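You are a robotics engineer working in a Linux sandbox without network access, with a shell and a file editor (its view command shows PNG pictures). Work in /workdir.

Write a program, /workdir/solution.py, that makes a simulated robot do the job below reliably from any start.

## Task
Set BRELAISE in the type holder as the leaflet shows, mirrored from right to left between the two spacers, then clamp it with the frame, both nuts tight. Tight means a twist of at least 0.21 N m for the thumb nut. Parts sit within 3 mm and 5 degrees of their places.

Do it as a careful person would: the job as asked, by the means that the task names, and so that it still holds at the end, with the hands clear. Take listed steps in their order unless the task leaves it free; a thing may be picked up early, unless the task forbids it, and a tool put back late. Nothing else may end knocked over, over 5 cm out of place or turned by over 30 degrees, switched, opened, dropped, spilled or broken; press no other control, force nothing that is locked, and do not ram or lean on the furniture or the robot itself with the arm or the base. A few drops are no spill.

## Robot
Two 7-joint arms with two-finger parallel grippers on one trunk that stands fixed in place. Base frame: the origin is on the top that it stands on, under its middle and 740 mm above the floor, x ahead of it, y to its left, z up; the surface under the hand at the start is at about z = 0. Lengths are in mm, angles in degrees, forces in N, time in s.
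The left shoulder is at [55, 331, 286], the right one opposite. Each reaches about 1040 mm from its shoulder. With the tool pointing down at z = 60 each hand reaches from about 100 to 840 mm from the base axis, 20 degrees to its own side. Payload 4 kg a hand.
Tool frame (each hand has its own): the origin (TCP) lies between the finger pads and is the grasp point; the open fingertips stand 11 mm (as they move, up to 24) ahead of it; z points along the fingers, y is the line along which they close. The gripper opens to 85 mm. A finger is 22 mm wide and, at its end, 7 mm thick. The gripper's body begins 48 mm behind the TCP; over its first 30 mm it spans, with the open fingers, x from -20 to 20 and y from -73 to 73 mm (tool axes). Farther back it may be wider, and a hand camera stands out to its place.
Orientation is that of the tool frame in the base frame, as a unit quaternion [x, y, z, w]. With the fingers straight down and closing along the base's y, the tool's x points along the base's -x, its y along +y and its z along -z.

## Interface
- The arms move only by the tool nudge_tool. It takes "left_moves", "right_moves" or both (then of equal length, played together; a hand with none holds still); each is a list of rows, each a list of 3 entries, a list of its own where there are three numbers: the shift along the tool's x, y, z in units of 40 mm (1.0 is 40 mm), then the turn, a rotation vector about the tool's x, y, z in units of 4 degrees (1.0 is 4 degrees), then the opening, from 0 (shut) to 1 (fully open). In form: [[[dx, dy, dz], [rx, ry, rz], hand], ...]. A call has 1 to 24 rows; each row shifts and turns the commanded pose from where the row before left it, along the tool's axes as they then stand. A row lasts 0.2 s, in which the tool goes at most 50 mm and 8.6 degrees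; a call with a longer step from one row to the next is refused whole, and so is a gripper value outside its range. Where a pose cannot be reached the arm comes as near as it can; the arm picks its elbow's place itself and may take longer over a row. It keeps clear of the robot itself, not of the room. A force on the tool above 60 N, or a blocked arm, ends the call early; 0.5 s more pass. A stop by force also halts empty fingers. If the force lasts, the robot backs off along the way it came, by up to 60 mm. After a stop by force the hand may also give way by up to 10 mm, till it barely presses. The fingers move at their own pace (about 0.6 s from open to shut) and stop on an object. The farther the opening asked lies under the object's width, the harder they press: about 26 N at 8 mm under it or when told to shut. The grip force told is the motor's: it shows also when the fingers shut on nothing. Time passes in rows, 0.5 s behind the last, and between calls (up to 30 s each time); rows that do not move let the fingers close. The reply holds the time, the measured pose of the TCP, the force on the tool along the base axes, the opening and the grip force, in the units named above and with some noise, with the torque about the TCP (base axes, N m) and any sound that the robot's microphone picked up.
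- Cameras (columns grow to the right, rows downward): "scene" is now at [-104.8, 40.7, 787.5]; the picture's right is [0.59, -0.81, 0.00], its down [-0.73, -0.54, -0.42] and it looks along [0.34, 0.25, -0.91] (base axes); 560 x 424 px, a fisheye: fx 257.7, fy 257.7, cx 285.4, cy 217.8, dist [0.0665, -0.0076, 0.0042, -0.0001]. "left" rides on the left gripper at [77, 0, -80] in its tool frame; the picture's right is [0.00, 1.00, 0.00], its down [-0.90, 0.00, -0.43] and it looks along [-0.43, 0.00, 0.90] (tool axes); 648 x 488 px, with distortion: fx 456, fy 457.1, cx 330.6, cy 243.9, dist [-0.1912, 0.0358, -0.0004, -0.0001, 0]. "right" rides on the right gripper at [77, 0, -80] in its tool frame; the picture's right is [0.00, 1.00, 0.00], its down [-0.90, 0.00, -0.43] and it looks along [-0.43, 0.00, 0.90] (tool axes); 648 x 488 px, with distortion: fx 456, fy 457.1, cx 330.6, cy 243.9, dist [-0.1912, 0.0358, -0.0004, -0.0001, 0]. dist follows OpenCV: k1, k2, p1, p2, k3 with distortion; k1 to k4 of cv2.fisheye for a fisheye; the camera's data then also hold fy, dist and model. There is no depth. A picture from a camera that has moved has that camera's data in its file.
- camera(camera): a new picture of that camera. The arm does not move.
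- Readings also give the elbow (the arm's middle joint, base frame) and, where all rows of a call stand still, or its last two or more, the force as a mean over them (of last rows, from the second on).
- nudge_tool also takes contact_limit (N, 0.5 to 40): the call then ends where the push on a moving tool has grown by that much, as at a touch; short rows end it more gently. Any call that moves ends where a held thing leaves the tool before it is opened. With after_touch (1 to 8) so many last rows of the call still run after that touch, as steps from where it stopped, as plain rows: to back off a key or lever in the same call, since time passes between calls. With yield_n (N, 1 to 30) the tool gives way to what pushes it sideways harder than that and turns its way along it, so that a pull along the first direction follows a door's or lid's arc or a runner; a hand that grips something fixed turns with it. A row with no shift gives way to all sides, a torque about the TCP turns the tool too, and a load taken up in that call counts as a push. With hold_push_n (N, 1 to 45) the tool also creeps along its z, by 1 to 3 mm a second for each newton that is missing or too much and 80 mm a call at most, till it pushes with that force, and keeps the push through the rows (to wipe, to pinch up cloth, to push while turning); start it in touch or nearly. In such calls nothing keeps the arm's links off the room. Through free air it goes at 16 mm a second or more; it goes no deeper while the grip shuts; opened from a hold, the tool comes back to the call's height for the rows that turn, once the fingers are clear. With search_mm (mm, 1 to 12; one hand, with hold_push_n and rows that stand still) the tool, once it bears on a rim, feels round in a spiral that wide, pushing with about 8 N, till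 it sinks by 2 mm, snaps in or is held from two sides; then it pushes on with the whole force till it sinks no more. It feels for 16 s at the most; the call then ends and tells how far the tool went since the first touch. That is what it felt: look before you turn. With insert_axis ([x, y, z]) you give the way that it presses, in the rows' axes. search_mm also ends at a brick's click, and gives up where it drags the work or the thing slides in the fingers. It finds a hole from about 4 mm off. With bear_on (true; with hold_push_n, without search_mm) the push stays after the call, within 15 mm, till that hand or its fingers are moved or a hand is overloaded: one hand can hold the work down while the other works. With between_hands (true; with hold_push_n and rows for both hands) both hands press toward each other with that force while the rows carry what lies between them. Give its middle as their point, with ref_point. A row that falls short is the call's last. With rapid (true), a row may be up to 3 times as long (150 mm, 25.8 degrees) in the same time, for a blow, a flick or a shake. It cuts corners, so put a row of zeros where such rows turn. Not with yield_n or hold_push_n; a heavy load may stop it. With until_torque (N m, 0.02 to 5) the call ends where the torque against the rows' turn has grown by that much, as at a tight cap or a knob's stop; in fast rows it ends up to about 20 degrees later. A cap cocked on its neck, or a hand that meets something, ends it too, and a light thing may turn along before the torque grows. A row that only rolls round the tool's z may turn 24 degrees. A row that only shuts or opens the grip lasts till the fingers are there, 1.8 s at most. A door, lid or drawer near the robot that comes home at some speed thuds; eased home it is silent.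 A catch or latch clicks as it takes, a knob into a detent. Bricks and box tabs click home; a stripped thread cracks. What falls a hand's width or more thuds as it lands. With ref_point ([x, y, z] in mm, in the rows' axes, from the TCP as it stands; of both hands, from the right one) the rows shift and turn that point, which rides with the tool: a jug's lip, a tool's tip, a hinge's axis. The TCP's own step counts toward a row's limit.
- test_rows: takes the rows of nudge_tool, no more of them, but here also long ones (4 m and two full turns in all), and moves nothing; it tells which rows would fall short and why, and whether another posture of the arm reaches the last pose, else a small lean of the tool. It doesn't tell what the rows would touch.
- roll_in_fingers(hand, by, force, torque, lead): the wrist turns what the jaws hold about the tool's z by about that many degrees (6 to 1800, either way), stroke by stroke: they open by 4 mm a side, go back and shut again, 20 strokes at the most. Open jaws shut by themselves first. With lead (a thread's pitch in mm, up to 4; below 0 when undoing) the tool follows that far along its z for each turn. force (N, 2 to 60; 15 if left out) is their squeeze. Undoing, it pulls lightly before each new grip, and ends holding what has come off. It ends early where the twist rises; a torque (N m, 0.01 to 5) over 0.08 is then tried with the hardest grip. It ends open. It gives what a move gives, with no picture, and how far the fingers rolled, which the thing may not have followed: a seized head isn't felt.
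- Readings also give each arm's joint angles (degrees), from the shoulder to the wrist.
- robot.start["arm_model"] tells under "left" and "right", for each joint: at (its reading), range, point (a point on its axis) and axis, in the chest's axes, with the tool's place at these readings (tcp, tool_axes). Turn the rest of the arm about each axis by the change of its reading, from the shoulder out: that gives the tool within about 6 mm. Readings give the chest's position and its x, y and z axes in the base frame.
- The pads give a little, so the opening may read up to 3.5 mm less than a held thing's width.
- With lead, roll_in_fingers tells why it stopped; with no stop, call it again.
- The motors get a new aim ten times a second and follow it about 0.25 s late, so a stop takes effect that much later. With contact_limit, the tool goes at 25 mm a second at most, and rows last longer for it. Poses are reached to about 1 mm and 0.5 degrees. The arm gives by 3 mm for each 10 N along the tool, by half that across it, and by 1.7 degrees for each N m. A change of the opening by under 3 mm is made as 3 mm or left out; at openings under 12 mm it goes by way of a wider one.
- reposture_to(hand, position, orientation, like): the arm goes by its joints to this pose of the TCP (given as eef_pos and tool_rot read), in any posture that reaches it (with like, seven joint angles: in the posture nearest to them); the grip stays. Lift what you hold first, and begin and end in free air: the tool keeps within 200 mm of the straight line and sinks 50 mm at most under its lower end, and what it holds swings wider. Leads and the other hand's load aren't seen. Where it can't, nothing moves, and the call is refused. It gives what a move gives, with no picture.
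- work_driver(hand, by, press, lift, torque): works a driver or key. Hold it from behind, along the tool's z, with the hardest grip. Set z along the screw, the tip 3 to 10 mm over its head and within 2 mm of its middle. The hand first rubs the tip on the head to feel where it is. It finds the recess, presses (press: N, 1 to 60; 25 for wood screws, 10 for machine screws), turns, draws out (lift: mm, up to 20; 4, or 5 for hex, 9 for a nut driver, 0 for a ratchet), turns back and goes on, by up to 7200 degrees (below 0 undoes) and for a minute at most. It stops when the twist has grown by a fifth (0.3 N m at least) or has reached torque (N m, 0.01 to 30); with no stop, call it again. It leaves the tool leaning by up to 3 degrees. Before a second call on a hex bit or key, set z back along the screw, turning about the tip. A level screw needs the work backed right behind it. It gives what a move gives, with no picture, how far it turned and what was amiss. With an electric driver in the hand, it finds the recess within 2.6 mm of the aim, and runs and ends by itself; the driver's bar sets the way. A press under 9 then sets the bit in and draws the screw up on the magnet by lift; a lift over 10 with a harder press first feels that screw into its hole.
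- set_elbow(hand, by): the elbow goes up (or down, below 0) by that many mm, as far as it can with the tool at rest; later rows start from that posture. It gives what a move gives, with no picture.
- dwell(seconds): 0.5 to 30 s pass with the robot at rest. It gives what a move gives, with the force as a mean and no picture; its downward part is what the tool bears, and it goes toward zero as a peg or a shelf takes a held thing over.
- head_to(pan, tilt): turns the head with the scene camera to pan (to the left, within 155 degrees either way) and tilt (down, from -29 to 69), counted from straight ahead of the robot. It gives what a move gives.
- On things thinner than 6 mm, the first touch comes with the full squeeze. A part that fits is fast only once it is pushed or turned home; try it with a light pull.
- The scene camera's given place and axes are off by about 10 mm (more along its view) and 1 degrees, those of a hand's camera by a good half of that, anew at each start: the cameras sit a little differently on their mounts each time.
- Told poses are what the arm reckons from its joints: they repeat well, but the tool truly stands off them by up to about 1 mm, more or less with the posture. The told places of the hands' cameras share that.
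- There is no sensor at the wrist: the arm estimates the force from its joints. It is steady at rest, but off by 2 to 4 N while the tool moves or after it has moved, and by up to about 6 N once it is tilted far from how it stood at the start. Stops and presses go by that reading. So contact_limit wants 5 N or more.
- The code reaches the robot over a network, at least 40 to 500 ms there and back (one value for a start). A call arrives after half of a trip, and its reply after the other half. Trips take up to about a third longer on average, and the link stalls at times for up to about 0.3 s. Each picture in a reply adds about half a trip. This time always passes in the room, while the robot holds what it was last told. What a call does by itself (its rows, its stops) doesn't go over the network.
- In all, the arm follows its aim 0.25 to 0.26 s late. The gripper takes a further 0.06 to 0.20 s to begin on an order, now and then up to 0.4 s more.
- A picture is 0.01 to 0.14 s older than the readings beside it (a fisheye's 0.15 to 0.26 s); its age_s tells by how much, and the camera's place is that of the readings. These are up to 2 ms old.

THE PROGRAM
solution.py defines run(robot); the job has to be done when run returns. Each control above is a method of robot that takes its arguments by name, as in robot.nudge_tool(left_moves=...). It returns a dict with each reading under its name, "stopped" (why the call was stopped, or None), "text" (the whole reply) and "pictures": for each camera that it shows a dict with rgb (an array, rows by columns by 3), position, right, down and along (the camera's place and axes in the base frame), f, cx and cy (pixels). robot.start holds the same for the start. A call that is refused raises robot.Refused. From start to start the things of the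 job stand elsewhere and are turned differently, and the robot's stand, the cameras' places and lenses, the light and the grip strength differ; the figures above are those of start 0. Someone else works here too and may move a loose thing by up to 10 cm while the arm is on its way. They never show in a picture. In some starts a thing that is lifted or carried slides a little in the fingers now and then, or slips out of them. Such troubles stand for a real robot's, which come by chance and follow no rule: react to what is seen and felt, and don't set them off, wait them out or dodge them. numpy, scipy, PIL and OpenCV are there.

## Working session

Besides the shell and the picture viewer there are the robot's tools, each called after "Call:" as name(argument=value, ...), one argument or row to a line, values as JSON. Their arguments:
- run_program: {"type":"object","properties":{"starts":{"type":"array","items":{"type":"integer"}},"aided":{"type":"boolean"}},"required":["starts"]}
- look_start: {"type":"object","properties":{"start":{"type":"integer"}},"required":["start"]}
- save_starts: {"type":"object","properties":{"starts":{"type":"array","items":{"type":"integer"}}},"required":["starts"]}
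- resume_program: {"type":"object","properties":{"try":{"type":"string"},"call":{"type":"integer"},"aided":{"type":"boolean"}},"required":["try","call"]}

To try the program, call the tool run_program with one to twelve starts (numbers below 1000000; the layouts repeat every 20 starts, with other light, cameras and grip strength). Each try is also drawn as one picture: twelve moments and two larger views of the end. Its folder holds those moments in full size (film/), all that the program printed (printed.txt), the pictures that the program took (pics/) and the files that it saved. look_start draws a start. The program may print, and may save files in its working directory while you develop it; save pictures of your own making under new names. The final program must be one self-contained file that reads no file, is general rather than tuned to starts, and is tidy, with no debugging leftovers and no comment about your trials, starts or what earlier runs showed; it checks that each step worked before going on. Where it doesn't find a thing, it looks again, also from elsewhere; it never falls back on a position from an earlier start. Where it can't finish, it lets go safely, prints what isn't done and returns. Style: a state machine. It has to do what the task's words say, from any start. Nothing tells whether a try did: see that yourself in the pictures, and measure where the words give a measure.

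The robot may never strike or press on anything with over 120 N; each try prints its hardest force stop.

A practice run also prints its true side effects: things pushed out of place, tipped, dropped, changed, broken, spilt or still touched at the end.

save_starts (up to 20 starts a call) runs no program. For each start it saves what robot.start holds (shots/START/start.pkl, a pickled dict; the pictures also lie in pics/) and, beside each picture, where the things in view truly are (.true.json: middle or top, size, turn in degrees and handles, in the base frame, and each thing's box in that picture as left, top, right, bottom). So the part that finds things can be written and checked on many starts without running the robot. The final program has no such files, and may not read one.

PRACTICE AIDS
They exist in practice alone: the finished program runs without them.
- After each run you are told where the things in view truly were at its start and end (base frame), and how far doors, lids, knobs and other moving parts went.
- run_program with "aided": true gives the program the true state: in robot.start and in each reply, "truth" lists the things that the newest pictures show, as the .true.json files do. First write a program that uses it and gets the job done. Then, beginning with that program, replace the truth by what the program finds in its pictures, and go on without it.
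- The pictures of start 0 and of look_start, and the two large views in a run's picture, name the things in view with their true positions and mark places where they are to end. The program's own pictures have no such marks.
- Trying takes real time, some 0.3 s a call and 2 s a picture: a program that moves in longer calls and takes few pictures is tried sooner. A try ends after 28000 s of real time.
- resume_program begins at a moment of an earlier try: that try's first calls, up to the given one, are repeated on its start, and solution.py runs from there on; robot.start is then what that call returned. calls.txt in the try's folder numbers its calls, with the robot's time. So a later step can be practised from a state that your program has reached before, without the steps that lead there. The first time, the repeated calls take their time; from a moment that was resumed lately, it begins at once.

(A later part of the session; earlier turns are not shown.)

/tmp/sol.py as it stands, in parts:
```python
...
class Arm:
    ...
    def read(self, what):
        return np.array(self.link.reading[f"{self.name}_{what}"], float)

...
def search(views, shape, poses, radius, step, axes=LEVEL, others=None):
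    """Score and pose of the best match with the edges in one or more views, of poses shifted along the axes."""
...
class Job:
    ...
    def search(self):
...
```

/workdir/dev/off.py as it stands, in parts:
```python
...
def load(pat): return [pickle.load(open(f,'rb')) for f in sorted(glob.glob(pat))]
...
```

```bash
cd /workdir/dev; cat ld.py; cat twist.py | head -60; cat > /tmp/t.py <<'E'
import pickle,glob,re
for s in (104,106,108,105):
    print('==',s)
    d='/workdir/runs/025_start%d'%s
    log=open(d+'/log.txt').read().split('\n')
    first=min(int(re.search(r'#(\d+)',l)[1]) for l in log if ' roll ' in l)
    for f in sorted(glob.glob(d+'/p*.pkl')):
        n=int(f.split('/')[-1][1:5])
        if n<first: continue
        p=pickle.load(open(f,'rb'))
        t=[x for x in (p['truth'] or []) if 'nut' in x.get('name','')] if isinstance(p['truth'],list) else p['truth']
        print(n,[{k:v for k,v in x.items() if k not in('box','size','name')} for x in t] if isinstance(t,list) else str(t)[:300])
E
python - < /tmp/t.py | cut -c1-260 | head -70
```

```text
"""offline loader for dbg pickles"""
import sys, glob, pickle, os
import numpy as np, cv2
_src=''.join(open('/workdir/dev/'+f).read()+'\n' for f in os.environ.get('PARTS','p0_head.py p1_geom.py p2_arm.py p3_cam.py p4_things.py p5_see.py p6_bench.py p7_plan.py').split())
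exec(compile(_src,'parts','exec'))
np.set_printoptions(suppress=True,linewidth=200,precision=2)
def rundir(s):
    for pre in ('008','009','010'):
        d='/workdir/runs/%s_start%d'%(pre,s)
        if os.path.isdir(d): return d
def loadp(f):
    p=pickle.load(open(f,'rb')); p['rgb']=cv2.imdecode(p['rgb'],1); p['file']=f; p['cam']=f[:-4].split('_')[-1]; return p
def pics(d):
    if isinstance(d,int): d=rundir(d)
    return [loadp(f) for f in sorted(glob.glob(d+'/p[0-9]*.pkl'))]
def truth(ps,s=None):
    out=[]
    L=[t for p in ps for t in (p.get('truth') or [])]
    if s is not None: L+=[t for f in glob.glob('/workdir/shots/%d/pics/*.true.json'%s) for t in _tj(f)]
    for t in L:
        if not any(o['name']==t['name'] and norm(np.array(o['centre'])-t['centre'])<6 for o in out): out.append(t)
    return out
def _tj(f):
    import json
    j=json.load(open(f)); return j if isinstance(j,list) else j.get('things',[])
def mkview(p,ps=None):
    if p['cam']=='scene': return View(p,told_pose(p))
    h=p['cam']; told,mount,cal=(ps[-1] if ps else p)['extra'][h]
    c=HandCamera.__new__(HandCamera); c.told,c.mount,c.calibrated=told,mount,cal
    first=[q for q in (ps or [p]) if q['cam']==h][:2]; c.white=table_colour(first[0]['rgb'][60:300,160:480].reshape(-1,3))
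    if not cal and ps:
        c.calibrate([(q,q['reading'][h+'_gripper_width']) for q in first]); ps[-1]['extra'][h]=(told,c.mount,c.calibrated)
    r=p['reading']; T=pose(Rotation.from_quat(r[h+'_tool_rot']).as_matrix(),r[h+'_eef_pos'])
    return c.view(p,T,r[h+'_gripper_width'])
def save(f,im): cv2.imwrite(f,np.ascontiguousarray(im[...,::-1]) if im.ndim==3 else im)
def tile(ims,cols):
    h=max(i.shape[0] for i in ims); w=max(i.shape[1] for i in ims); rows=-(-len(ims)//cols)
    o=np.zeros((rows*h,cols*w,3),np.uint8)
    for k,i in enumerate(ims):
        if i.ndim==2: i=np.dstack([i]*3)
        o[k//cols*h:k//cols*h+i.shape[0],k%cols*w:k%cols*w+i.shape[1]]=i
    return o

def draw(v,things,im=None,col=(0,255,0),k=1):
    im=cv2.resize(v.rgb,None,fx=k,fy=k,interpolation=cv2.INTER_CUBIC) if im is None else im
    for t in things:
        for x,y in (v.project(apply(t.pose,seen_edges(v,t.shape,t.pose)[:,:3]))+.5)*k-.5: cv2.circle(im,(int(round(x)),int(round(y))),0 if k<2 else 1,col,-1)
    return im

class FakeLink:
    def __init__(s,reading): s.reading=reading
_ST={}
def arms_at(p,s):
    if s not in _ST: _ST[s]=pickle.load(open('/workdir/shots/%d/start.pkl'%(s%20),'rb'))
    link=FakeLink(_ST[s]); A={h:Arm(link,h) for h in ('left','right')}; A['left'].other=A['right']; A['right'].other=A['left']; link.reading=p['reading']
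    for a in A.values(): a.aim=a.pose()
    return A

def shape_of(n,w):
    for s in [*LETTERS.values(),SPACER,*UNREAD,HOLDER,FRAME,NUT,LEAFLET,TYPE_TRAY,CLAMP_TRAY,CLOTH_TRAY]:
        if s.name==n and (w is None or s.width==w): return s
def th(t): return Thing(shape_of(t[0],t[1]),*t[2:])
def state(f,s=None):
    """(picture, view, bench, held, arms) as they were just before picture f was taken in"""
    p=loadp(f) if isinstance(f,str) else f; e=p['extra']; h=p['cam']; s=int(p['file'].split('_start')[1].split('/')[0].split('_')[0]) if s is None else s
    A=arms_at(p,s)
    for n,a in A.items(): a.camera.told,a.camera.mount,a.camera.calibrated,a.camera.white=e['cams'][n]
    a=A[h]; v=a.camera.view(p,a.pose(),a.width()); v.hide_capsules(a.body()+a.other.capsules())
    B=e['bench']; b=Bench(B['table'],[th(t) for t in B['large']]); b.large={t.shape:t for t in map(th,B['large'])}; b.rough={shape_of(k,None):m for k,m in B['rough'].items()}
    b.loose=[th(t) for t in B['loose']]; b.mounted=[th(t) for t in B['mounted']]; b.row_proved=B.get('proved',len(b.mounted)>=10)
    return p,v,b,e['held'] and th(e['held']),A
def pk(run,n): return min(glob.glob('/workdir/runs/%s/p[0-9]*.pkl'%run),key=lambda f:abs(int(f.split('/p')[-1][:4])-n-.1))
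def show(run,ns,out='/tmp/a.png',k=1,cols=2,crop=None,over=True):
    ims=[]
    if os.path.exists(out): os.remove(out)
    for n in ns:
        p,v,b,held,A=state(pk(run,n)); im=draw(v,[],k=k)
        if over:
            im=draw(v,b.large.values(),im,(255,0,255),k); im=draw(v,b.loose+b.on_holder(),im,k=k)
            if held: im=draw(v,[Thing(held.shape,v.tool@held.pose)],im,(255,0,0),k)
        if crop: im=im[crop[1]*k:crop[3]*k,crop[0]*k:crop[2]*k].copy()
        cv2.putText(im,str(n),(3,14),0,.5,(255,255,0),1); ims.append(im)
    save(out,tile(ims,cols))

def true_things(p):
    out=[]
    for t in p.get('truth') or []:
        out.append(t)
    return out
class _U(pickle.Unpickler):
    def persistent_load(s,k):
        if k[0]=='shape': return shape_of(k[1],k[2])
        if k[0]=='cls': return globals().get(k[1]) or type(k[1],(),{})
        if k[0]=='link': return s.link
        return None
def job(run,n,name=None):
    """the job's snapshot nearest to call n"""
    fs=glob.glob('/workdir/runs/%s/s*_%s.st'%(run,name or '*')); f=min(fs,key=lambda f:abs(int(f.split('/')[-1][1:5])-n))
    u=_U(open(f,'rb')); u.link=FakeLink(loadp(pk(run,int(f.split('/')[-1][1:5])))['reading']); j=u.load(); j.bench.__dict__.setdefault('barren',[]); j.planner.__dict__.setdefault('daring',0); return j
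def desc(t): return '%s%g[%.0f %.0f %.0f]t%.0f y%.0f%s'%(t.shape.name,t.shape.width,*t.middle(),np.degrees(np.arccos(np.clip(t.pose[2,2],-1,1))),yaw_of(t.pose),'?'*t.guessed)
def tru(run,n,word=''):
    p=loadp(pk(run,n)); return [(q['name'][:9],q['centre'],q.get('tilt')) for q in p['truth'] if word in q['name'] and (word or q.get('tilt',0)>3)]

_fin=Job.finish
def _finish(self):
    if self.step==len(STEPS) and not self.given_up:
      try:
        hands,bench=self.hands,self.bench
        for step in (11,12):
            arm,tool=self.planner.roller(bench.on_holder()[step].pose,hands.arm); hands.engage(arm); arm.opening=42
            hands.go(shift(z=HOVER)@tool); arm.move(shift(z=22)@tool,step=14); arm.line(tool,step=5,contact_limit=10); arm.grip(0); arm.follow([arm.aim]*3)
            p0=arm.pose(); t0=arm.read('ft_torque')[2]; out=[]
            for k in range(12):
                arm.follow([arm.aim@turn(Z,0.5)]+[arm.aim@turn(Z,0.5)]*2)
                out.append('%.1f:%.2f'%(untwist(inv(p0)@arm.pose())[5],arm.read('ft_torque')[2]-t0))
                if abs(arm.read('ft_torque')[2]-t0)>0.55: break
            P('TWIST',' '.join(out)); hands.release(9)
      except Trouble as e: P('TWIST failed',e)
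    return _fin(self)
Job.finish=_finish
== 104
454 [{'centre': [263.0, -347.0, 12.0], 'yaw': -90.0, 'tilt': 0, 'foot_top_z': [4.0, 19.0]}, {'centre': [171.0, -235.0, 44.0], 'yaw': 52.0, 'tilt': 0, 'foot_top_z': [37.0, 52.0]}]
456 [{'centre': [263.0, -347.0, 12.0], 'yaw': -90.0, 'tilt': 0, 'foot_top_z': [4.0, 19.0]}, {'centre': [171.0, -235.0, 44.0], 'yaw': 52.0, 'tilt': 0, 'foot_top_z': [37.0, 52.0]}]
463 [{'centre': [263.0, -347.0, 12.0], 'yaw': -90.0, 'tilt': 0, 'foot_top_z': [4.0, 19.0]}, {'centre': [171.0, -235.0, 42.0], 'yaw': -76.0, 'tilt': 0, 'foot_top_z': [35.0, 50.0]}]
470 [{'centre': [263.0, -347.0, 12.0], 'yaw': -90.0, 'tilt': 0, 'foot_top_z': [4.0, 19.0]}, {'centre': [171.0, -235.0, 40.0], 'yaw': 156.0, 'tilt': 0, 'foot_top_z': [32.0, 47.0]}]
477 [{'centre': [263.0, -347.0, 12.0], 'yaw': -90.0, 'tilt': 0, 'foot_top_z': [4.0, 19.0]}, {'centre': [171.0, -235.0, 40.0], 'yaw': 60.0, 'tilt': 0, 'foot_top_z': [32.0, 47.0]}]
484 [{'centre': [263.0, -347.0, 12.0], 'yaw': -90.0, 'tilt': 0, 'foot_top_z': [4.0, 19.0]}, {'centre': [171.0, -235.0, 40.0], 'yaw': 57.0, 'tilt': 0, 'foot_top_z': [32.0, 47.0]}]
491 [{'centre': [263.0, -347.0, 12.0], 'yaw': -90.0, 'tilt': 0, 'foot_top_z': [4.0, 19.0]}, {'centre': [171.0, -235.0, 40.0], 'yaw': 55.0, 'tilt': 0, 'foot_top_z': [32.0, 47.0]}]
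498 [{'centre': [263.0, -347.0, 12.0], 'yaw': -90.0, 'tilt': 0, 'foot_top_z': [4.0, 19.0]}, {'centre': [171.0, -235.0, 40.0], 'yaw': 53.0, 'tilt': 0, 'foot_top_z': [32.0, 47.0]}]
503 [{'centre': [263.0, -347.0, 12.0], 'yaw': -90.0, 'tilt': 0, 'foot_top_z': [4.0, 19.0]}, {'centre': [171.0, -235.0, 40.0], 'yaw': 53.0, 'tilt': 0, 'foot_top_z': [32.0, 47.0]}]
507 [{'centre': [263.0, -347.0, 12.0], 'yaw': -90.0, 'tilt': 0, 'foot_top_z': [4.0, 19.0]}, {'centre': [171.0, -235.0, 40.0], 'yaw': 53.0, 'tilt': 0, 'foot_top_z': [32.0, 47.0]}]
514 [{'centre': [263.0, -347.0, 12.0], 'yaw': -90.0, 'tilt': 0, 'foot_top_z': [4.0, 19.0]}, {'centre': [171.0, -235.0, 40.0], 'yaw': 53.0, 'tilt': 0, 'foot_top_z': [32.0, 47.0]}]
522 [{'centre': [194.0, -24.0, 74.0], 'yaw': 99.0, 'tilt': 0, 'foot_top_z': [67.0, 82.0]}, {'centre': [171.0, -235.0, 40.0], 'yaw': 53.0, 'tilt': 0, 'foot_top_z': [32.0, 47.0]}]
524 [{'centre': [194.0, -24.0, 54.0], 'yaw': 99.0, 'tilt': 0, 'foot_top_z': [47.0, 62.0]}, {'centre': [171.0, -235.0, 40.0], 'yaw': 53.0, 'tilt': 0, 'foot_top_z': [32.0, 47.0]}]
530 [{'centre': [194.0, -24.0, 44.0], 'yaw': 27.0, 'tilt': 0, 'foot_top_z': [37.0, 52.0]}, {'centre': [171.0, -235.0, 40.0], 'yaw': 53.0, 'tilt': 0, 'foot_top_z': [32.0, 47.0]}]
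533 [{'centre': [194.0, -24.0, 44.0], 'yaw': 27.0, 'tilt': 0, 'foot_top_z': [37.0, 52.0]}, {'centre': [171.0, -235.0, 40.0], 'yaw': 53.0, 'tilt': 0, 'foot_top_z': [32.0, 47.0]}]
543 [{'centre': [194.0, -24.0, 42.0], 'yaw': 84.0, 'tilt': 0, 'foot_top_z': [34.0, 49.0]}, {'centre': [171.0, -235.0, 40.0], 'yaw': 53.0, 'tilt': 0, 'foot_top_z': [32.0, 47.0]}]
553 [{'centre': [194.0, -24.0, 40.0], 'yaw': 64.0, 'tilt': 0, 'foot_top_z': [32.0, 47.0]}, {'centre': [171.0, -235.0, 39.0], 'yaw': 53.0, 'tilt': 0, 'foot_top_z': [32.0, 47.0]}]
560 [{'centre': [194.0, -24.0, 40.0], 'yaw': 31.0, 'tilt': 0, 'foot_top_z': [32.0, 47.0]}, {'centre': [171.0, -235.0, 39.0], 'yaw': 53.0, 'tilt': 0, 'foot_top_z': [32.0, 47.0]}]
570 [{'centre': [194.0, -24.0, 39.0], 'yaw': 27.0, 'tilt': 0, 'foot_top_z': [32.0, 47.0]}, {'centre': [171.0, -235.0, 39.0], 'yaw': 53.0, 'tilt': 0, 'foot_top_z': [32.0, 47.0]}]
580 [{'centre': [194.0, -24.0, 39.0], 'yaw': 23.0, 'tilt': 0, 'foot_top_z': [32.0, 47.0]}, {'centre': [171.0, -235.0, 39.0], 'yaw': 53.0, 'tilt': 0, 'foot_top_z': [32.0, 47.0]}]
590 [{'centre': [194.0, -24.0, 39.0], 'yaw': 20.0, 'tilt': 0, 'foot_top_z': [32.0, 47.0]}, {'centre': [171.0, -235.0, 39.0], 'yaw': 53.0, 'tilt': 0, 'foot_top_z': [32.0, 47.0]}]
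600 [{'centre': [194.0, -24.0, 39.0], 'yaw': 19.0, 'tilt': 0, 'foot_top_z': [32.0, 47.0]}, {'centre': [171.0, -235.0, 39.0], 'yaw': 53.0, 'tilt': 0, 'foot_top_z': [32.0, 47.0]}]
610 [{'centre': [194.0, -24.0, 39.0], 'yaw': 16.0, 'tilt': 0, 'foot_top_z': [32.0, 47.0]}, {'centre': [171.0, -235.0, 39.0], 'yaw': 54.0, 'tilt': 0, 'foot_top_z': [32.0, 47.0]}]
620 [{'centre': [194.0, -24.0, 39.0], 'yaw': 14.0, 'tilt': 0, 'foot_top_z': [32.0, 47.0]}, {'centre': [171.0, -235.0, 39.0], 'yaw': 54.0, 'tilt': 0, 'foot_top_z': [32.0, 47.0]}]
627 [{'centre': [194.0, -24.0, 39.0], 'yaw': 13.0, 'tilt': 0, 'foot_top_z': [32.0, 47.0]}, {'centre': [171.0, -235.0, 39.0], 'yaw': 54.0, 'tilt': 0, 'foot_top_z': [32.0, 47.0]}]
637 [{'centre': [194.0, -24.0, 39.0], 'yaw': 11.0, 'tilt': 0, 'foot_top_z': [32.0, 47.0]}, {'centre': [170.0, -235.0, 39.0], 'yaw': 54.0, 'tilt': 0, 'foot_top_z': [32.0, 47.0]}]
644 [{'centre': [194.0, -24.0, 39.0], 'yaw': 11.0, 'tilt': 0, 'foot_top_z': [32.0, 47.0]}, {'centre': [170.0, -235.0, 39.0], 'yaw': 54.0, 'tilt': 0, 'foot_top_z': [32.0, 47.0]}]
651 [{'centre': [194.0, -24.0, 39.0], 'yaw': 9.0, 'tilt': 0, 'foot_top_z': [32.0, 47.0]}, {'centre': [170.0, -235.0, 39.0], 'yaw': 54.0, 'tilt': 0, 'foot_top_z': [32.0, 47.0]}]
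== 106
340 [{'centre': [263.0, -397.0, 12.0], 'yaw': -90.0, 'tilt': 0, 'foot_top_z': [4.0, 19.0]}, {'centre': [208.0, -296.0, 44.0], 'yaw': 33.0, 'tilt': 0, 'foot_top_z': [37.0, 52.0]}]
342 [{'centre': [263.0, -397.0, 12.0], 'yaw': -90.0, 'tilt': 0, 'foot_top_z': [4.0, 19.0]}, {'centre': [208.0, -296.0, 44.0], 'yaw': 33.0, 'tilt': 0, 'foot_top_z': [37.0, 52.0]}]
350 [{'centre': [263.0, -397.0, 12.0], 'yaw': -90.0, 'tilt': 0, 'foot_top_z': [4.0, 19.0]}, {'centre': [208.0, -296.0, 42.0], 'yaw': -110.0, 'tilt': 0, 'foot_top_z': [35.0, 50.0]}]
357 [{'centre': [263.0, -397.0, 12.0], 'yaw': -90.0, 'tilt': 0, 'foot_top_z': [4.0, 19.0]}, {'centre': [208.0, -296.0, 40.0], 'yaw': 109.0, 'tilt': 0, 'foot_top_z': [32.0, 47.0]}]
364 [{'centre': [263.0, -397.0, 12.0], 'yaw': -90.0, 'tilt': 0, 'foot_top_z': [4.0, 19.0]}, {'centre': [208.0, -296.0, 40.0], 'yaw': 42.0, 'tilt': 0, 'foot_top_z': [32.0, 47.0]}]
371 [{'centre': [263.0, -397.0, 12.0], 'yaw': -90.0, 'tilt': 0, 'foot_top_z': [4.0, 19.0]}, {'centre': [208.0, -296.0, 40.0], 'yaw': 38.0, 'tilt': 0, 'foot_top_z': [32.0, 47.0]}]
378 [{'centre': [263.0, -397.0, 12.0], 'yaw': -90.0, 'tilt': 0, 'foot_top_z': [4.0, 19.0]}, {'centre': [208.0, -296.0, 40.0], 'yaw': 35.0, 'tilt': 0, 'foot_top_z': [32.0, 47.0]}]
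382 [{'centre': [263.0, -397.0, 12.0], 'yaw': -90.0, 'tilt': 0, 'foot_top_z': [4.0, 19.0]}, {'centre': [208.0, -296.0, 40.0], 'yaw': 35.0, 'tilt': 0, 'foot_top_z': [32.0, 47.0]}]
388 [{'centre': [263.0, -397.0, 12.0], 'yaw': -90.0, 'tilt': 0, 'foot_top_z': [4.0, 19.0]}, {'centre': [208.0, -296.0, 40.0], 'yaw': 35.0, 'tilt': 0, 'foot_top_z': [32.0, 47.0]}]
390 [{'centre': [263.0, -397.0, 12.0], 'yaw': -90.0, 'tilt': 0, 'foot_top_z': [4.0, 19.0]}, {'centre': [208.0, -296.0, 40.0], 'yaw': 35.0, 'tilt': 0, 'foot_top_z': [32.0, 47.0]}]
397 [{'centre': [339.0, -101.0, 64.0], 'yaw': -30.0, 'tilt': 0, 'foot_top_z': [56.0, 72.0]}, {'centre': [208.0, -296.0, 40.0], 'yaw': 35.0, 'tilt': 0, 'foot_top_z': [32.0, 47.0]}]
402 [{'centre': [339.0, -101.0, 8.0], 'yaw': -30.0, 'tilt': 0, 'foot_top_z': [0.0, 15.0]}, {'centre': [208.0, -296.0, 40.0], 'yaw': 35.0, 'tilt': 0, 'foot_top_z': [32.0, 47.0]}]
404 [{'centre': [339.0, -101.0, 8.0], 'yaw': -30.0, 'tilt': 0, 'foot_top_z': [0.0, 15.0]}, {'centre': [208.0, -296.0, 40.0], 'yaw': 35.0, 'tilt': 0, 'foot_top_z': [32.0, 47.0]}]
411 [{'centre': [208.0, -85.0, 75.0], 'yaw': 109.0, 'tilt': 0, 'foot_top_z': [67.0, 82.0]}, {'centre': [208.0, -296.0, 40.0], 'yaw': 35.0, 'tilt': 0, 'foot_top_z': [32.0, 47.0]}]
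413 [{'centre': [210.0, -84.0, 54.0], 'yaw': 108.0, 'tilt': 0, 'foot_top_z': [47.0, 62.0]}, {'centre': [208.0, -296.0, 40.0], 'yaw': 35.0, 'tilt': 0, 'foot_top_z': [32.0, 47.0]}]
419 [{'centre': [209.0, -84.0, 44.0], 'yaw': 38.0, 'tilt': 0, 'foot_top_z': [37.0, 52.0]}, {'centre': [208.0, -296.0, 40.0], 'yaw': 35.0, 'tilt': 0, 'foot_top_z': [32.0, 47.0]}]
422 [{'centre': [209.0, -84.0, 44.0], 'yaw': 38.0, 'tilt': 0, 'foot_top_z': [37.0, 52.0]}, {'centre': [208.0, -296.0, 40.0], 'yaw': 35.0, 'tilt': 0, 'foot_top_z': [32.0, 47.0]}]
430 [{'centre': [209.0, -84.0, 42.0], 'yaw': 111.0, 'tilt': 0, 'foot_top_z': [34.0, 49.0]}, {'centre': [208.0, -296.0, 40.0], 'yaw': 35.0, 'tilt': 0, 'foot_top_z': [32.0, 47.0]}]
440 [{'centre': [209.0, -84.0, 40.0], 'yaw': 57.0, 'tilt': 0, 'foot_top_z': [32.0, 47.0]}, {'centre': [208.0, -296.0, 40.0], 'yaw': 35.0, 'tilt': 0, 'foot_top_z': [32.0, 47.0]}]
450 [{'centre': [210.0, -84.0, 40.0], 'yaw': 40.0, 'tilt': 0, 'foot_top_z': [32.0, 47.0]}, {'centre': [208.0, -296.0, 40.0], 'yaw': 35.0, 'tilt': 0, 'foot_top_z': [32.0, 47.0]}]
460 [{'centre': [210.0, -84.0, 40.0], 'yaw': 37.0, 'tilt': 0, 'foot_top_z': [32.0, 47.0]}, {'centre': [208.0, -296.0, 40.0], 'yaw': 35.0, 'tilt': 0, 'foot_top_z': [32.0, 47.0]}]
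470 [{'centre': [210.0, -84.0, 39.0], 'yaw': 33.0, 'tilt': 0, 'foot_top_z': [32.0, 47.0]}, {'centre': [208.0, -296.0, 40.0], 'yaw': 36.0, 'tilt': 0, 'foot_top_z': [32.0, 47.0]}]
477 [{'centre': [210.0, -84.0, 39.0], 'yaw': 32.0, 'tilt': 0, 'foot_top_z': [32.0, 47.0]}, {'centre': [208.0, -296.0, 40.0], 'yaw': 36.0, 'tilt': 0, 'foot_top_z': [32.0, 47.0]}]
484 [{'centre': [210.0, -84.0, 39.0], 'yaw': 29.0, 'tilt': 0, 'foot_top_z': [32.0, 47.0]}, {'centre': [208.0, -296.0, 40.0], 'yaw': 36.0, 'tilt': 0, 'foot_top_z': [32.0, 47.0]}]
492 [{'centre': [210.0, -84.0, 39.0], 'yaw': 26.0, 'tilt': 0, 'foot_top_z': [32.0, 47.0]}, {'centre': [208.0, -296.0, 40.0], 'yaw': 36.0, 'tilt': 0, 'foot_top_z': [32.0, 47.0]}]
505 [{'centre': [209.0, -84.0, 39.0], 'yaw': 25.0, 'tilt': 0, 'foot_top_z': [32.0, 47.0]}, {'centre': [208.0, -296.0, 40.0], 'yaw': 36.0, 'tilt': 0, 'foot_top_z': [32.0, 47.0]}]
512 [{'centre': [209.0, -84.0, 39.0], 'yaw': 25.0, 'tilt': 0, 'foot_top_z': [32.0, 47.0]}, {'centre': [208.0, -296.0, 39.0], 'yaw': 34.0, 'tilt': 0, 'foot_top_z': [32.0, 47.0]}]
519 [{'centre': [209.0, -84.0, 39.0], 'yaw': 25.0, 'tilt': 0, 'foot_top_z': [32.0, 47.0]}, {'centre': [208.0, -296.0, 39.0], 'yaw': 32.0, 'tilt': 0, 'foot_top_z': [32.0, 47.0]}]
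== 108
357 [{'centre': [263.0, -297.0, 12.0], 'yaw': -90.0, 'tilt': 0, 'foot_top_z': [4.0, 19.0]}, {'centre': [205.0, 23.0, 44.0], 'yaw': 28.0, 'tilt': 0, 'foot_top_z': [37.0, 52.0]}]
360 [{'centre': [263.0, -297.0, 12.0], 'yaw': -90.0, 'tilt': 0, 'foot_top_z': [4.0, 19.0]}, {'centre': [205.0, 23.0, 44.0], 'yaw': 28.0, 'tilt': 0, 'foot_top_z': [37.0, 52.0]}]
368 [{'centre': [263.0, -297.0, 12.0], 'yaw': -90.0, 'tilt': 0, 'foot_top_z': [4.0, 19.0]}, {'centre': [205.0, 23.0, 42.0], 'yaw': 82.0, 'tilt': 0, 'foot_top_z': [34.0, 49.0]}]
378 [{'centre': [263.0, -297.0, 12.0], 'yaw': -90.0, 'tilt': 0, 'foot_top_z': [4.0, 19.0]}, {'centre': [205.0, 23.0, 40.0], 'yaw': 37.0, 'tilt': 0, 'foot_top_z': [32.0, 47.0]}]
385 [{'centre': [263.0, -297.0, 12.0], 'yaw': -90.0, 'tilt': 0, 'foot_top_z': [4.0, 19.0]}, {'centre': [205.0, 23.0, 40.0], 'yaw': 37.0, 'tilt': 0, 'foot_top_z': [32.0, 47.0]}]
393 [{'centre': [263.0, -297.0, 12.0], 'yaw': -90.0, 'tilt': 0, 'foot_top_z': [4.0, 19.0]}, {'centre': [206.0, 23.0, 40.0], 'yaw': 32.0, 'tilt': 0, 'foot_top_z': [32.0, 47.0]}]
395 [{'centre': [263.0, -297.0, 12.0], 'yaw': -90.0, 'tilt': 0, 'foot_top_z': [4.0, 19.0]}, {'centre': [206.0, 23.0, 40.0], 'yaw': 32.0, 'tilt': 0, 'foot_top_z': [32.0, 47.0]}]
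397 [{'centre': [263.0, -297.0, 12.0], 'yaw': -90.0, 'tilt': 0, 'foot_top_z': [4.0, 19.0]}, {'centre': [206.0, 23.0, 40.0], 'yaw': 32.0, 'tilt': 0, 'foot_top_z': [32.0, 47.0]}]
401 [{'centre': [263.0, -297.0, 12.0], 'yaw': -90.0, 'tilt': 0, 'foot_top_z': [4.0, 19.0]}, {'centre': [206.0, 23.0, 40.0], 'yaw': 32.0, 'tilt': 0, 'foot_top_z': [32.0, 47.0]}]
409 [{'centre': [212.0, -191.0, 74.0], 'yaw': 92.0, 'tilt': 0, 'foot_top_z': [66.0, 82.0]}, {'centre': [206.0, 23.0, 40.0], 'yaw': 32.0, 'tilt': 0, 'foot_top_z': [32.0, 47.0]}]
411 [{'centre': [212.0, -189.0, 54.0], 'yaw': 92.0, 'tilt': 0, 'foot_top_z': [47.0, 62.0]}, {'centre': [206.0, 23.0, 40.0], 'yaw': 32.0, 'tilt': 0, 'foot_top_z': [32.0, 47.0]}]
```

```bash
cd /workdir/runs; grep -H TWIST */log.txt | cut -c1-260; echo; for d in 02[2-5]_start*; do echo -n "$d: "; grep " roll " $d/log.txt | python3 -c "
import sys,re
o=[]
for l in sys.stdin:
    r=re.search(r'rolled: ([\d.]+)',l)[1][:-2]
    m=re.search(r'at about ([\d.]+)',l)
    o.append(r+('T' if 'torque asked' in l else 's'+m[1] if m else '?' if 'STOP' in l else ''))
print(' '.join(o))"; done
```

```text
018_start12/log.txt:3409 TWIST 0.1:0.23 0.4:0.24 1.2:0.18 1.4:0.29 1.8:0.20 2.7:0.22 3.0:0.17 3.4:0.08 4.1:0.15 4.6:0.16 5.2:0.05 5.6:0.11
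018_start12/log.txt:3477 TWIST 0.3:0.21 0.6:0.12 1.0:0.13 1.7:0.02 2.1:0.10 2.7:0.10 3.2:0.11 3.7:0.14 4.3:0.09 4.7:0.04 5.1:0.06 5.7:0.04
018_start18/log.txt:2847 TWIST 0.3:0.16 0.6:0.16 1.0:0.14 1.3:0.17 1.8:0.18 2.4:0.10 3.0:0.07 3.5:0.13 4.0:0.07 4.6:0.01 5.1:0.01 5.7:-0.10
018_start18/log.txt:2902 TWIST -0.0:-0.01 0.6:-0.06 1.0:0.02 1.5:0.03 1.8:0.01 2.4:-0.08 2.9:-0.10 3.2:-0.01 4.0:-0.06 4.3:0.03 4.6:-0.05 5.4:0.03
018_start19/log.txt:2325 TWIST 0.3:0.10 0.6:0.05 1.0:0.04 1.5:0.12 2.4:0.20 2.8:0.12 3.1:0.11 3.6:0.12 4.2:0.01 4.7:0.14 5.2:0.13 5.8:0.06
018_start19/log.txt:2403 TWIST 0.4:0.29 0.9:0.21 1.3:0.16 1.9:0.45 2.5:0.26 2.7:0.18 3.4:0.20 3.7:0.34 4.7:0.11 4.9:0.32 5.5:0.40 5.8:0.29
018_start3/log.txt:2877 TWIST 0.7:0.11 1.1:0.05 1.6:0.04 2.2:0.08 2.6:0.07 3.0:0.16 3.4:0.08 3.7:0.17 4.2:0.28 4.9:0.26 5.1:0.25 5.9:0.28
018_start3/log.txt:2935 TWIST 0.4:0.19 0.7:0.27 1.2:0.35 1.7:0.34 2.0:0.42 2.8:0.33 3.1:0.35 3.7:0.33 4.1:0.50 4.7:0.53 5.3:0.55 5.5:0.27
018_start8/log.txt:2885 TWIST 0.1:0.17 0.6:0.18 0.8:0.18 1.3:0.15 2.0:0.27 2.2:0.14 3.0:0.22 3.4:0.21 3.9:0.32 4.3:0.38 4.7:0.33 5.4:0.19
018_start8/log.txt:2953 TWIST 0.6:0.31 0.8:0.19 1.5:0.35 2.2:0.34 2.4:0.16 3.1:0.35 3.4:0.27 4.0:0.40 4.4:0.11 5.0:0.34 5.4:0.15 6.1:0.28

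022_start60: 
022_start61: 432 980 812T 22T 432 1000 747T 11T 1T
022_start62: 432 850 850 243s0.38 388T 432 1010 700s0.26 651 29T 539 38T 10T 559 559 503T 472 373T 312T
022_start63: 432 1010 816 888s0.36 584 297T 365T 432 910 805s0.23 196T 288s0.36 610 549s0.34 335T
022_start67: 
022_start68: 
022_start70: 432 980 801T 1T
022_start72: 432 980 980 620T 800 800 554 980 627s0.38 267T 432 1020 718s0.37 1020 637 840 840 718s0.37 538s0.34 734 284s0.34 462T
022_start73: 432 1000 781T 22T 432 1030 1030 17T 1T 1T
022_start76: 432 970 970 95T 466T 432 1030 717T 1T 328T
022_start78: 
022_start79: 432 1010 765T 1T 432 970 900 118T 1T 0T
023_start80: 432 960 810T 1T 432 940 795T 11T 1T
023_start81: 432 980 760T 22T 432 1000 746 27T 1T 1T
023_start82: 432 850 850 220T 1T 432 1010 756 12T 21T 1T
023_start83: 432 1010 765T 350T 432 970 754s0.38 610 202T 243T 29T
023_start84: 432 850 850 94T 1T 432 1020 740 1T 1T 1T
023_start85: 432 970 803T 1T 432 1020 766 11T 1T 21T
023_start86: 432 860 860 321T 22T 432 990 760 27T 1T 49T
023_start87: 432 980 980 621T 677 365T 345T 432 1010 830 318T 302T 586T
023_start88: 432 1030 760T 21T 432 1000 771 1T 1T 1T
023_start89: 432 990 772T 284T 432 1010 798 58T 58T 1T
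023_start90: 432 980 827T 267T 432 1000 697T 544 1T 1T 1T
023_start91: 432 1000 781T 21T 432 980 897 1T 17T 2T
024_start100: 432 960 810T 180T 432 940 940 84s0.37 1T 1T
024_start101: 432 980 760T 17T 432 1000 1000 71T 0T 22T
024_start102: 432 850 850 100s0.37 154T 432 980 721s0.32 453T 680 558T 136T
024_start103: 432 1010 766T 1T 432 980 786 2T 1T 1T
024_start92: 432 980 760T 15T 432 1000 706T 0T 1T
024_start93: 432 1000 791T 21T 432 1030 670s0.27 322T 324T 21T
024_start94: 
024_start95: 432 990 990 330T 17T 432 1020 698T 11T 17T
024_start96: 432 970 803T 2T 432 1030 795T 22T 28T
024_start97: 432 1020 750T 21T 432 990 740T 17T 2T
024_start98: 432 1020 751T 680T 432 1020 660s0.29 340T 17T 21T
024_start99: 432 1010 793T 1T 432 900 813T 2T 17T
025_start104: 432 850 850 379 558 182T 421T 432 1020 683s0.30 97T 774 841 660 359T 841 368 39T 538 17T 541T 184T
025_start105: 432 970 803T 22T 432 1020 680s0.36 1T 2T
025_start106: 432 860 860 563 351T 332T 432 1000 730s0.25 709 769 1000 277T 852 673T 313T 388 332T 435T
025_start107: 432 980 813T 1T 432 990 740T 1T 1T
025_start108: 432 1030 816 44T 609T 432 990 741s0.28 630 709 1T 709 21T 21T 324T
025_start109: 432 990 823T 1T 432 1010 725s0.33 41T 1T
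025_start110: 432 980 807T 447T 432 1020 840 161T 528T 447T
025_start111: 432 1000 781T 21T 432 980 747T 1T 16T
025_start112: 432 980 915T 21T 432 1000 715s0.31 42T 350T 56T
025_start113: 432 1000 789T 354T 432 1030 700s0.19 385T 730T 297T
025_start114: 432 860 860 70T 85T 432 1000 741 31T 1T 31T
025_start94: 432 860 860 67T 502 141T 142T 432 1000 775 348T 1T 29T
```

```bash
cd /workdir/dev; cat > /tmp/t.py <<'E'
import pickle,glob,re,numpy as np
for d in sorted(glob.glob('/workdir/runs/02[3-5]_start*')):
    log=open(d+'/log.txt').read().split('\n')
    rolls=[]
    for l in log:
        if ' roll ' in l and 'rolled' in l:
            m=re.search(r'at about ([\d.]+)',l)
            xyz=[float(v) for v in re.search(r'\} \[([^\]]*)\]',l)[1].split(',')]
            rolls.append((int(re.search(r'#(\d+)',l)[1]),xyz,float(re.search(r'rolled: ([\d.]+)',l)[1]),'T' if 'torque asked' in l else 's'+m[1] if m else ''))
    if not rolls: continue
    P={}
    for f in glob.glob(d+'/p*.pkl'):
        n=int(f.split('/')[-1][1:5])
        if n>rolls[0][0]-8:
            P[n]=[x for x in (pickle.load(open(f,'rb'))['truth'] or []) if 'nut' in x['name']]
    def yaw(xyz,ns):
        for n in ns:
            for x in P[n]:
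                if np.hypot(x['centre'][0]-xyz[0],x['centre'][1]-xyz[1])<8: return x['yaw']
    out={}
    for k,(n,xyz,r,why) in enumerate(rolls):
        key=[q for q in out if np.hypot(q[0]-xyz[0],q[1]-xyz[1])<10]
        key=key[0] if key else tuple(xyz)
        o=out.setdefault(key,[0,[]])
        nxt=[q[0] for q in rolls[k+1:] if np.hypot(q[1][0]-xyz[0],q[1][1]-xyz[1])<10]
        a=yaw(xyz,sorted([m for m in P if m<n],reverse=True)); b=yaw(xyz,sorted(m for m in P if m>n and (not nxt or m<nxt[0])))
        if a is None or b is None: o[1].append('?'+why); continue
        t=(a-b+20)%360-20
        while o[0]+t+360<2290 and t+360<r+120: t+=360
        o[0]+=t; o[1].append('%d%s'%(o[0],why))
    print(d[-12:],' | '.join(' '.join(v[1]) for v in out.values()))
E
python - < /tmp/t.py
```

```text
/023_start80 434 1391 2225T 2229T ?T | 435 1378 2220T 2228T
/023_start81 433 1412 2222T 2227T ?T | 432 1434 2201 2234T 2237T
/023_start82 431 1280 2132 2364T 2373T ?T | 431 1443 2229 2230T 2239T
/023_start83 431 1445 2221T 2225T ?T | 433 1401 2213s0.38 2230 2231T 2232T
/023_start84 434 1283 2132 2221T 2232T ?T | 432 1455 2237 2238T 2239T
/023_start85 431 1404 2222T 2224T ?T | 432 1451 2255 2270T 2285T
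/023_start86 431 1293 2153 2230T 2230T ?T | 434 1421 2203 2229T 2232T
/023_start87 431 1409 2221 2221T 2225 2227T 2229T ?T | 432 1444 2225 2226T 2227T
/023_start88 432 1463 2225T 2234T ?T | 432 1434 2234 2239T 2241T
/023_start89 431 1424 2226T 2231T ?T | 432 1440 2235 2236T 2237T
/023_start90 434 1412 2221T 2228T ?T | 434 1434 2208T 2236 2236T 2236T
/023_start91 432 1435 2224T 2225T ?T | 435 1413 1980 1998T 1998T
024_start100 433 1391 2228T 2231T ?T | 432 1368 1946 2079s0.37 2091T
024_start101 432 1414 2221T 2225T ?T | 433 1434 2077 2156T 2157T
024_start102 432 1287 2131 2218s0.37 2220T 2223 2225T ?T | 434 1409 2193s0.32 2222T
024_start103 432 1445 2231T 2236T ?T | 433 1410 2236 2238T 2233T
/024_start92 433 1412 2219T 2222T ?T | 432 1435 2231T 2237T
/024_start93 432 1435 2225T 2228T ?T | 431 1464 2190s0.27 2236T 2239T
/024_start95 435 1424 2055 2160T 2160T ?T | 431 1455 2217T 2231T
/024_start96 430 1403 2221T 2224T ?T | 430 1459 2240T 2241T
/024_start97 431 1454 2229T 2234T ?T | 431 1424 2228T 2232T
/024_start98 432 1454 2225T 2225T ?T | 430 1448 2158s0.29 2232T 2232T
/024_start99 432 1444 2236T 2237T ?T | 429 1329 2219T 2227T
025_start104 433 1281 2129 2225 2228 2230T 2232T ?T | 432 1455 2195s0.30 2228T 2232 2236 2239 2240T 2243 2245 2246T 2248 2248T 2250T
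025_start105 433 1403 2224T 2228T ?T | 432 1450 2220s0.36 2232T
025_start106 432 1295 2156 2223 2227T 2230T 2232 2234T ?T | 430 1437 2211s0.25 2228 2231 2235 2236T 2239 2242T 2243T
025_start107 433 1412 2241T 2241T ?T | 433 1424 2231T 2236T
025_start108 433 1459 2224 2224T 2229T ?T | 431 1425 2217s0.28 2274 2279 2279T 2283 2283T 2283T
025_start109 434 1422 2261T 2266T ?T | 434 1441 2246s0.33 2272T
025_start110 433 1413 2217T 2222T ?T | 429 1447 2221 2222T 2225T
025_start111 432 1435 2223T 2234T ?T | 434 1412 2225T 2231T
025_start112 431 1414 2222T 2223T ?T | 432 1433 2196s0.31 2229T 2231T
025_start113 431 1435 2218T 2220T ?T | 432 1465 2227s0.19 2266T 2269T
025_start114 432 1294 2156 2227T 2229T ?T | 432 1430 2210 2230T 2233T
/025_start94 433 1292 2154 2224T 2229 2230T 2231T ?T | 433 1432 2223 2232T 2232T
```

```bash
cd /workdir/dev; cat > /tmp/t.py <<'E'
import pickle,glob,re,numpy as np
R=[]
for d in sorted(glob.glob('/workdir/runs/02[2-5]_start*')):
    if not glob.glob(d+'/log.txt'): continue
    log=open(d+'/log.txt').read().split('\n')
    nr=sum(' roll ' in l for l in log)
    if not nr: continue
    F={'left':[],'right':[]}
    for f in glob.glob(d+'/p*.pkl'):
        r=pickle.load(open(f,'rb'))['reading']
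        for h in F:
            if r[h+'_gripper_force']>8 and r[h+'_gripper_width']>15: F[h].append(r[h+'_gripper_force'])
    R.append((np.median(F['left']+F['right']),d[-12:],nr,[round(float(np.median(v)),1) if v else None for v in F.values()]))
for r in sorted(R): print(r)
E
python - < /tmp/t.py
```

```text
(np.float64(19.7), '/022_start72', 22, [19.7, 19.8])
(np.float64(19.8), '025_start110', 10, [19.8, 19.7])
(np.float64(20.9), '/022_start63', 15, [20.9, 20.9])
(np.float64(21.7), '025_start113', 10, [21.8, 21.7])
(np.float64(21.8), '024_start102', 12, [21.8, 21.9])
(np.float64(22.7), '/023_start83', 11, [22.6, 22.7])
(np.float64(23.8), '/022_start62', 19, [23.8, 24.0])
(np.float64(24.8), '025_start106', 19, [24.8, 24.8])
(np.float64(25.8), '/023_start87', 13, [25.8, 25.7])
(np.float64(25.8), '/023_start91', 10, [25.6, 25.9])
(np.float64(25.8), '025_start108', 15, [25.8, 25.8])
(np.float64(26.8), '/022_start76', 10, [26.9, 26.7])
(np.float64(27.9), '/023_start86', 11, [27.9, 27.9])
(np.float64(28.8), '025_start104', 22, [28.8, 28.8])
(np.float64(29.8), '024_start100', 10, [29.8, 29.7])
(np.float64(30.7), '/024_start98', 10, [30.6, 30.8])
(np.float64(30.8), '/024_start93', 10, [30.9, 30.8])
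(np.float64(30.8), '025_start112', 10, [30.8, 30.8])
(np.float64(31.8), '/024_start96', 9, [31.8, 32.1])
(np.float64(31.8), '/025_start94', 13, [31.9, 31.6])
(np.float64(33.7), '/023_start90', 11, [33.8, 33.7])
(np.float64(33.7), '024_start101', 10, [33.7, 33.7])
(np.float64(33.8), '/023_start89', 10, [33.7, 33.8])
(np.float64(33.9), '/024_start95', 10, [33.9, 33.9])
(np.float64(34.8), '025_start114', 11, [34.8, 34.6])
(np.float64(34.9), '025_start109', 9, [34.9, 34.8])
(np.float64(35.8), '025_start105', 9, [35.9, 35.5])
(np.float64(36.7), '/024_start97', 9, [36.7, 36.8])
(np.float64(37.849999999999994), '/023_start82', 11, [37.9, 37.5])
(np.float64(37.9), '/022_start73', 10, [38.1, 37.8])
(np.float64(38.8), '/022_start61', 9, [38.9, 38.3])
(np.float64(39.8), '/023_start81', 10, [39.8, 39.7])
(np.float64(39.8), '/024_start99', 9, [39.7, 39.9])
(np.float64(39.8), '025_start111', 9, [39.6, 39.9])
(np.float64(40.8), '/023_start88', 10, [40.8, 40.9])
(np.float64(41.8), '025_start107', 9, [41.8, 41.8])
(np.float64(42.8), '/022_start70', 4, [42.8, 42.8])
(np.float64(42.8), '/023_start80', 9, [42.9, 42.8])
(np.float64(43.75), '/023_start84', 11, [43.8, 43.7])
(np.float64(43.75), '/023_start85', 10, [43.7, 44.3])
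(np.float64(43.8), '/024_start92', 9, [43.8, 43.8])
(np.float64(44.7), '/022_start79', 10, [44.6, 44.8])
(np.float64(44.7), '024_start103', 10, [44.4, 44.9])
```

```bash
cd /workdir/dev; sed -n 1,30p p8_hands.py; grep -n "def see_mounted" -A40 p6_bench.py; grep -n "TIGHTEN" ../runs/025_start106/log.txt | head -30 | cut -c1-250; cat dbg2.py
```

```text
# ---------------------------------------------------------------------------------------------
# Skills of the working hand
# ---------------------------------------------------------------------------------------------

SAFE_HEIGHT = 52.0      # above every part that may lie about unseen
UNSEEN_PARTS = Thing(Shape("unseen", [slab(3000, 3000, 0, 34)], None), np.eye(4))
TIGHT_TORQUE = 0.21     # the least that counts as tight
NUT_TORQUE, NUT_LEAD = 0.4, 1.0
UNSEEN_ROOM = Boxes([slab(400, 1600, 0, 280, x=560)])


class Hands:
    """One arm works while the other is parked beside the table."""

    def __init__(self, robot):
        self.link = Link(robot)
        self.arms = left, right = [Arm(self.link, name) for name in ("left", "right")]
        left.other, right.other = right, left
        self.arm = left
        self.bench = None
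        self.held = None    # the part in the fingers, with its pose in the tool frame
        self.looks = []     # where the camera stood when it looked for something

    def hold(self, part):
        """Take note of what the fingers hold; it needs room to tip in them."""
        self.held = part
        self.arm.load = part and np.vstack([load_spheres(part.shape, turn(Y, tip) @ part.pose) for tip in (-12, 0, 12)])

366:    def see_mounted(self, views, index):
367-        """Measure a mounted part's pose on the holder. Returns whether the views show it in its place."""
368-        parts, axes = self.on_holder(), self.holder.pose
369-        shape = parts.pop(index).shape
370-        place = place_of(index).pose
371-        others = Boxes([box for other in [self.holder, *parts] for box in other.boxes()])
372-        if shape is NUT:
373-            where = search(views, shape, [axes @ shift(z=6) @ place], 8, 0.5, np.eye(3)[2:], others)[1]
374-            prior, limits = [0.3, 0.3, 2, 0.1, 0.1, 0.1], [2, 2, 7.5, 2, 2, 2]
375-            place = shift(z=5) @ place
376-        elif shape is FRAME:
377-            where, prior, limits = axes @ place, [1, 1, 2, 1, 1, 0.5], [2, 2, 1.8, 3, 0.8, 1]
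378-        else:
379-            where = search(views, shape, [axes @ place], 3.5, 0.5, axes[None, :3, X], others)[1]
380-            prior, limits = [1, 0.4, 0.1, 0.1, 0.1, 1], [2.7, 1.5, 1, 2, 2, 4]
381-        seen, fit = refine(views, Thing(shape, where), 2 if shape is FRAME else 0.8, prior, others, axes)
382-        if shape.name in LETTERS:
383-            there = max(legibility(view, refine(view, seen, 0.8, on_level(0.5, 1))[0]) for view in views) > 0.75
384-        else:
385-            there = fit.matched > 0.5 and fit.shown > 25
386-        if there and (np.abs(untwist(inv(axes @ place) @ seen.pose)) < limits).all():
387-            self.mounted[index] = Thing(shape, inv(axes) @ seen.pose)
388-            return True
389-        return False
390-
391-    @property
392-    def frames(self):
393-        return [thing for thing in self.loose if thing.shape is FRAME]
394-
395-    def red_pixels(self, view):
396-        patches = blobs(morph(view.colours["red"], cv2.MORPH_OPEN, 3), 150 * (view.focal[0] / view.eye[2]) ** 2)
397-        patches = [patch for patch in patches if self.on_table(view.ground(patch, 20).mean(0))]
398-        return np.vstack(patches)[::5] if patches else []
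399-
400-    def find_frame(self, view):
401-        """The frame, if the view shows it: a guess, unless it is where it was or lies flat."""
402-        red, others = self.red_pixels(view), self.screens(self.frames)
403-        if not len(red) or len(self.mounted) > len(ROW):
404-            return []
405-        for frame in self.frames:
406-            cover = view.cover(frame.corners(), 3 * view.scale(frame.middle()))
589:1393 == TIGHTEN step 12 @340
600:1527 == TIGHTEN step 12 @347
612:1657 == TIGHTEN step 12 @355
623:1805 == TIGHTEN step 12 @362
634:1983 == TIGHTEN step 12 @369
714:2337 == TIGHTEN step 13 @419
726:2490 == TIGHTEN step 13 @427
738:2646 == TIGHTEN step 13 @435
752:2840 == TIGHTEN step 13 @445
766:3000 == TIGHTEN step 13 @455
780:3196 == TIGHTEN step 13 @465
794:3290 == TIGHTEN step 13 @475
805:3482 == TIGHTEN step 13 @482
816:3695 == TIGHTEN step 13 @489
828:3817 == TIGHTEN step 13 @497
845:3975 == TIGHTEN step 13 @510
856:4133 == TIGHTEN step 13 @517

_JOB=[None]
_init=Job.__init__
def _i(self,robot):
    _init(self,robot); _JOB[0]=self
Job.__init__=_i
def _snap():
    j=_JOB[0]; b=j.bench
    th=lambda t:(t.shape.name,t.shape.width,t.pose,t.doubt,t.guessed)
    return dict(cams={a.name:(a.camera.told,a.camera.mount,a.camera.calibrated,a.camera.white) for a in j.hands.arms},
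        held=j.hands.held and th(j.hands.held),
        bench=b and dict(table=b.table,large=[th(t) for t in b.large.values()],loose=[th(t) for t in b.loose],mounted=[th(t) for t in b.mounted],proved=b.row_proved,rough={k.name:v for k,v in b.rough.items()}))
_EXTRA=_snap
def _wrap(name):
    f=getattr(Job,name)
    def g(self):
        P('==',name.upper(),'step',self.step,'@%d'%_N[0]); _save(self,name)
        try: r=f(self)
        except Exception as e:
            P('!!',type(e).__name__,e)
            if not isinstance(e,Trouble):
                import traceback; P(traceback.format_exc())
            raise
        if r is State.APPROACH:
            m=self.move; P('   move',m.arm.name,m.part.shape.name,m.part.middle(),'yaw %.0f'%yaw_of(m.part.pose),'mounts',m.mounts,'tilt %.0f open %.0f cost %.0f'%(tilt_of(m.tool()),m.opening,m.cost))
        return r
    setattr(Job,name,g)
for _s in State:
    if hasattr(Job,_s.name.lower()): _wrap(_s.name.lower())
_obs=Hands.observe
def _o(self,*a,**k):
    h0=self.held; H0=self.bench.holder.pose; v=_obs(self,*a,**k)
    d=untwist(inv(H0)@self.bench.holder.pose)
    P('   holder',self.bench.holder.pose[:2,3],'%.2f'%yaw_of(self.bench.holder.pose),'d',d[[0,1,5]],'LOST'*bool(self.bench.holder.doubt),'loose',''.join((t.shape.name[0] if t.upright() else '('+t.shape.name[0]+')')+'?'*t.guessed for t in self.bench.loose),'h%d'%len(self.bench.hints),
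      *(('held d',untwist(inv(shift(*apply(h0.pose,[h0.shape.middle])[0]))@self.held.pose@inv(h0.pose)@shift(*apply(h0.pose,[h0.shape.middle])[0]))) if h0 and self.held else ()))
    return v
Hands.observe=_o
_miss=Hands.miss
def _m(self,w):
    r=_miss(self,w); P('   miss',r,'aim-pose',self.arm.aim[:3,3]-self.arm.pose()[:3,3]); return r
Hands.miss=_m
_sm=Bench.see_mounted
def _s2(self,v,i):
    r=_sm(self,v,i); P('   mounted',self.mounted[i].shape.name,np.round(untwist(inv(place_of(i).pose)@self.mounted[i].pose),1) if r else 'NO'); return r
Bench.see_mounted=_s2
_cal=HandCamera.calibrate
def _c(self,shots):
    r=_cal(self,shots); P('   calib',r,untwist(inv(self.told)@self.mount),self.white); return r
HandCamera.calibrate=_c
import io as _io, base64 as _b64, zlib as _zl
_SH={(s.name,s.width):s for s in [*LETTERS.values(),SPACER,*UNREAD,HOLDER,FRAME,NUT,LEAFLET,TYPE_TRAY,CLAMP_TRAY,CLOTH_TRAY]}
class _Pk(_pk.Pickler):
    def persistent_id(s,o):
        j=_JOB[0]
        if o is j.robot: return ('robot',)
        if o is j.hands.link: return ('link',)
        if isinstance(o,Shape): return ('shape',o.name,o.width)
        if isinstance(o,State): return ('state',o.name)
        if isinstance(o,type) and globals().get(o.__name__) is o and o.__module__==Job.__module__: return ('cls',o.__name__)
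def _save(job,name):
    with open('s%04d_%s.st'%(_N[0],name),'wb') as f: _Pk(f).dump(job)
def _load(robot,data):
    link=Link(robot)
    class U(_pk.Unpickler):
        def persistent_load(s,k): return {'robot':lambda:robot,'link':lambda:link,'shape':lambda:_SH[k[1:]],'state':lambda:State[k[1]],'cls':lambda:globals()[k[1]]}[k[0]]()
    j=U(_io.BytesIO(_zl.decompress(_b64.b64decode(data)))).load(); _JOB[0]=j; return j

def _desc(t): return '%s%g [%.0f %.0f %.0f] tilt %.0f'%(t.shape.name,t.shape.width,*t.middle(),np.degrees(np.arccos(np.clip(t.pose[2,2],-1,1))))
_TRUTH=[[]]
_pic=Link.picture
def _p2(self,camera):
    r=self.call("camera",camera=camera); _TRUTH[0]=(r.get('truth') or [])+_TRUTH[0][:80]; return r["pictures"][camera]
Link.picture=_p2
_idf=identify
def identify(views,shapes,places,spread,others):
    t0=_tm.time(); r=_idf(views,shapes,places,spread,others); c=r.middle() if r else np.mean(places,0)
    tr=[q for q in _TRUTH[0] if any(w in q['name'] for w in ('block','spacer','nut')) and norm((c-q['centre'])[:2])<(12 if r else 25)][:1]
    P('   identify',len(places),np.round(np.mean(places,0)),'->',r and _desc(r),'TRUE',[(q['name'][:8],q['centre'],q['tilt']) for q in tr],'%.0fs'%(_tm.time()-t0)); return r
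identify=identify
```

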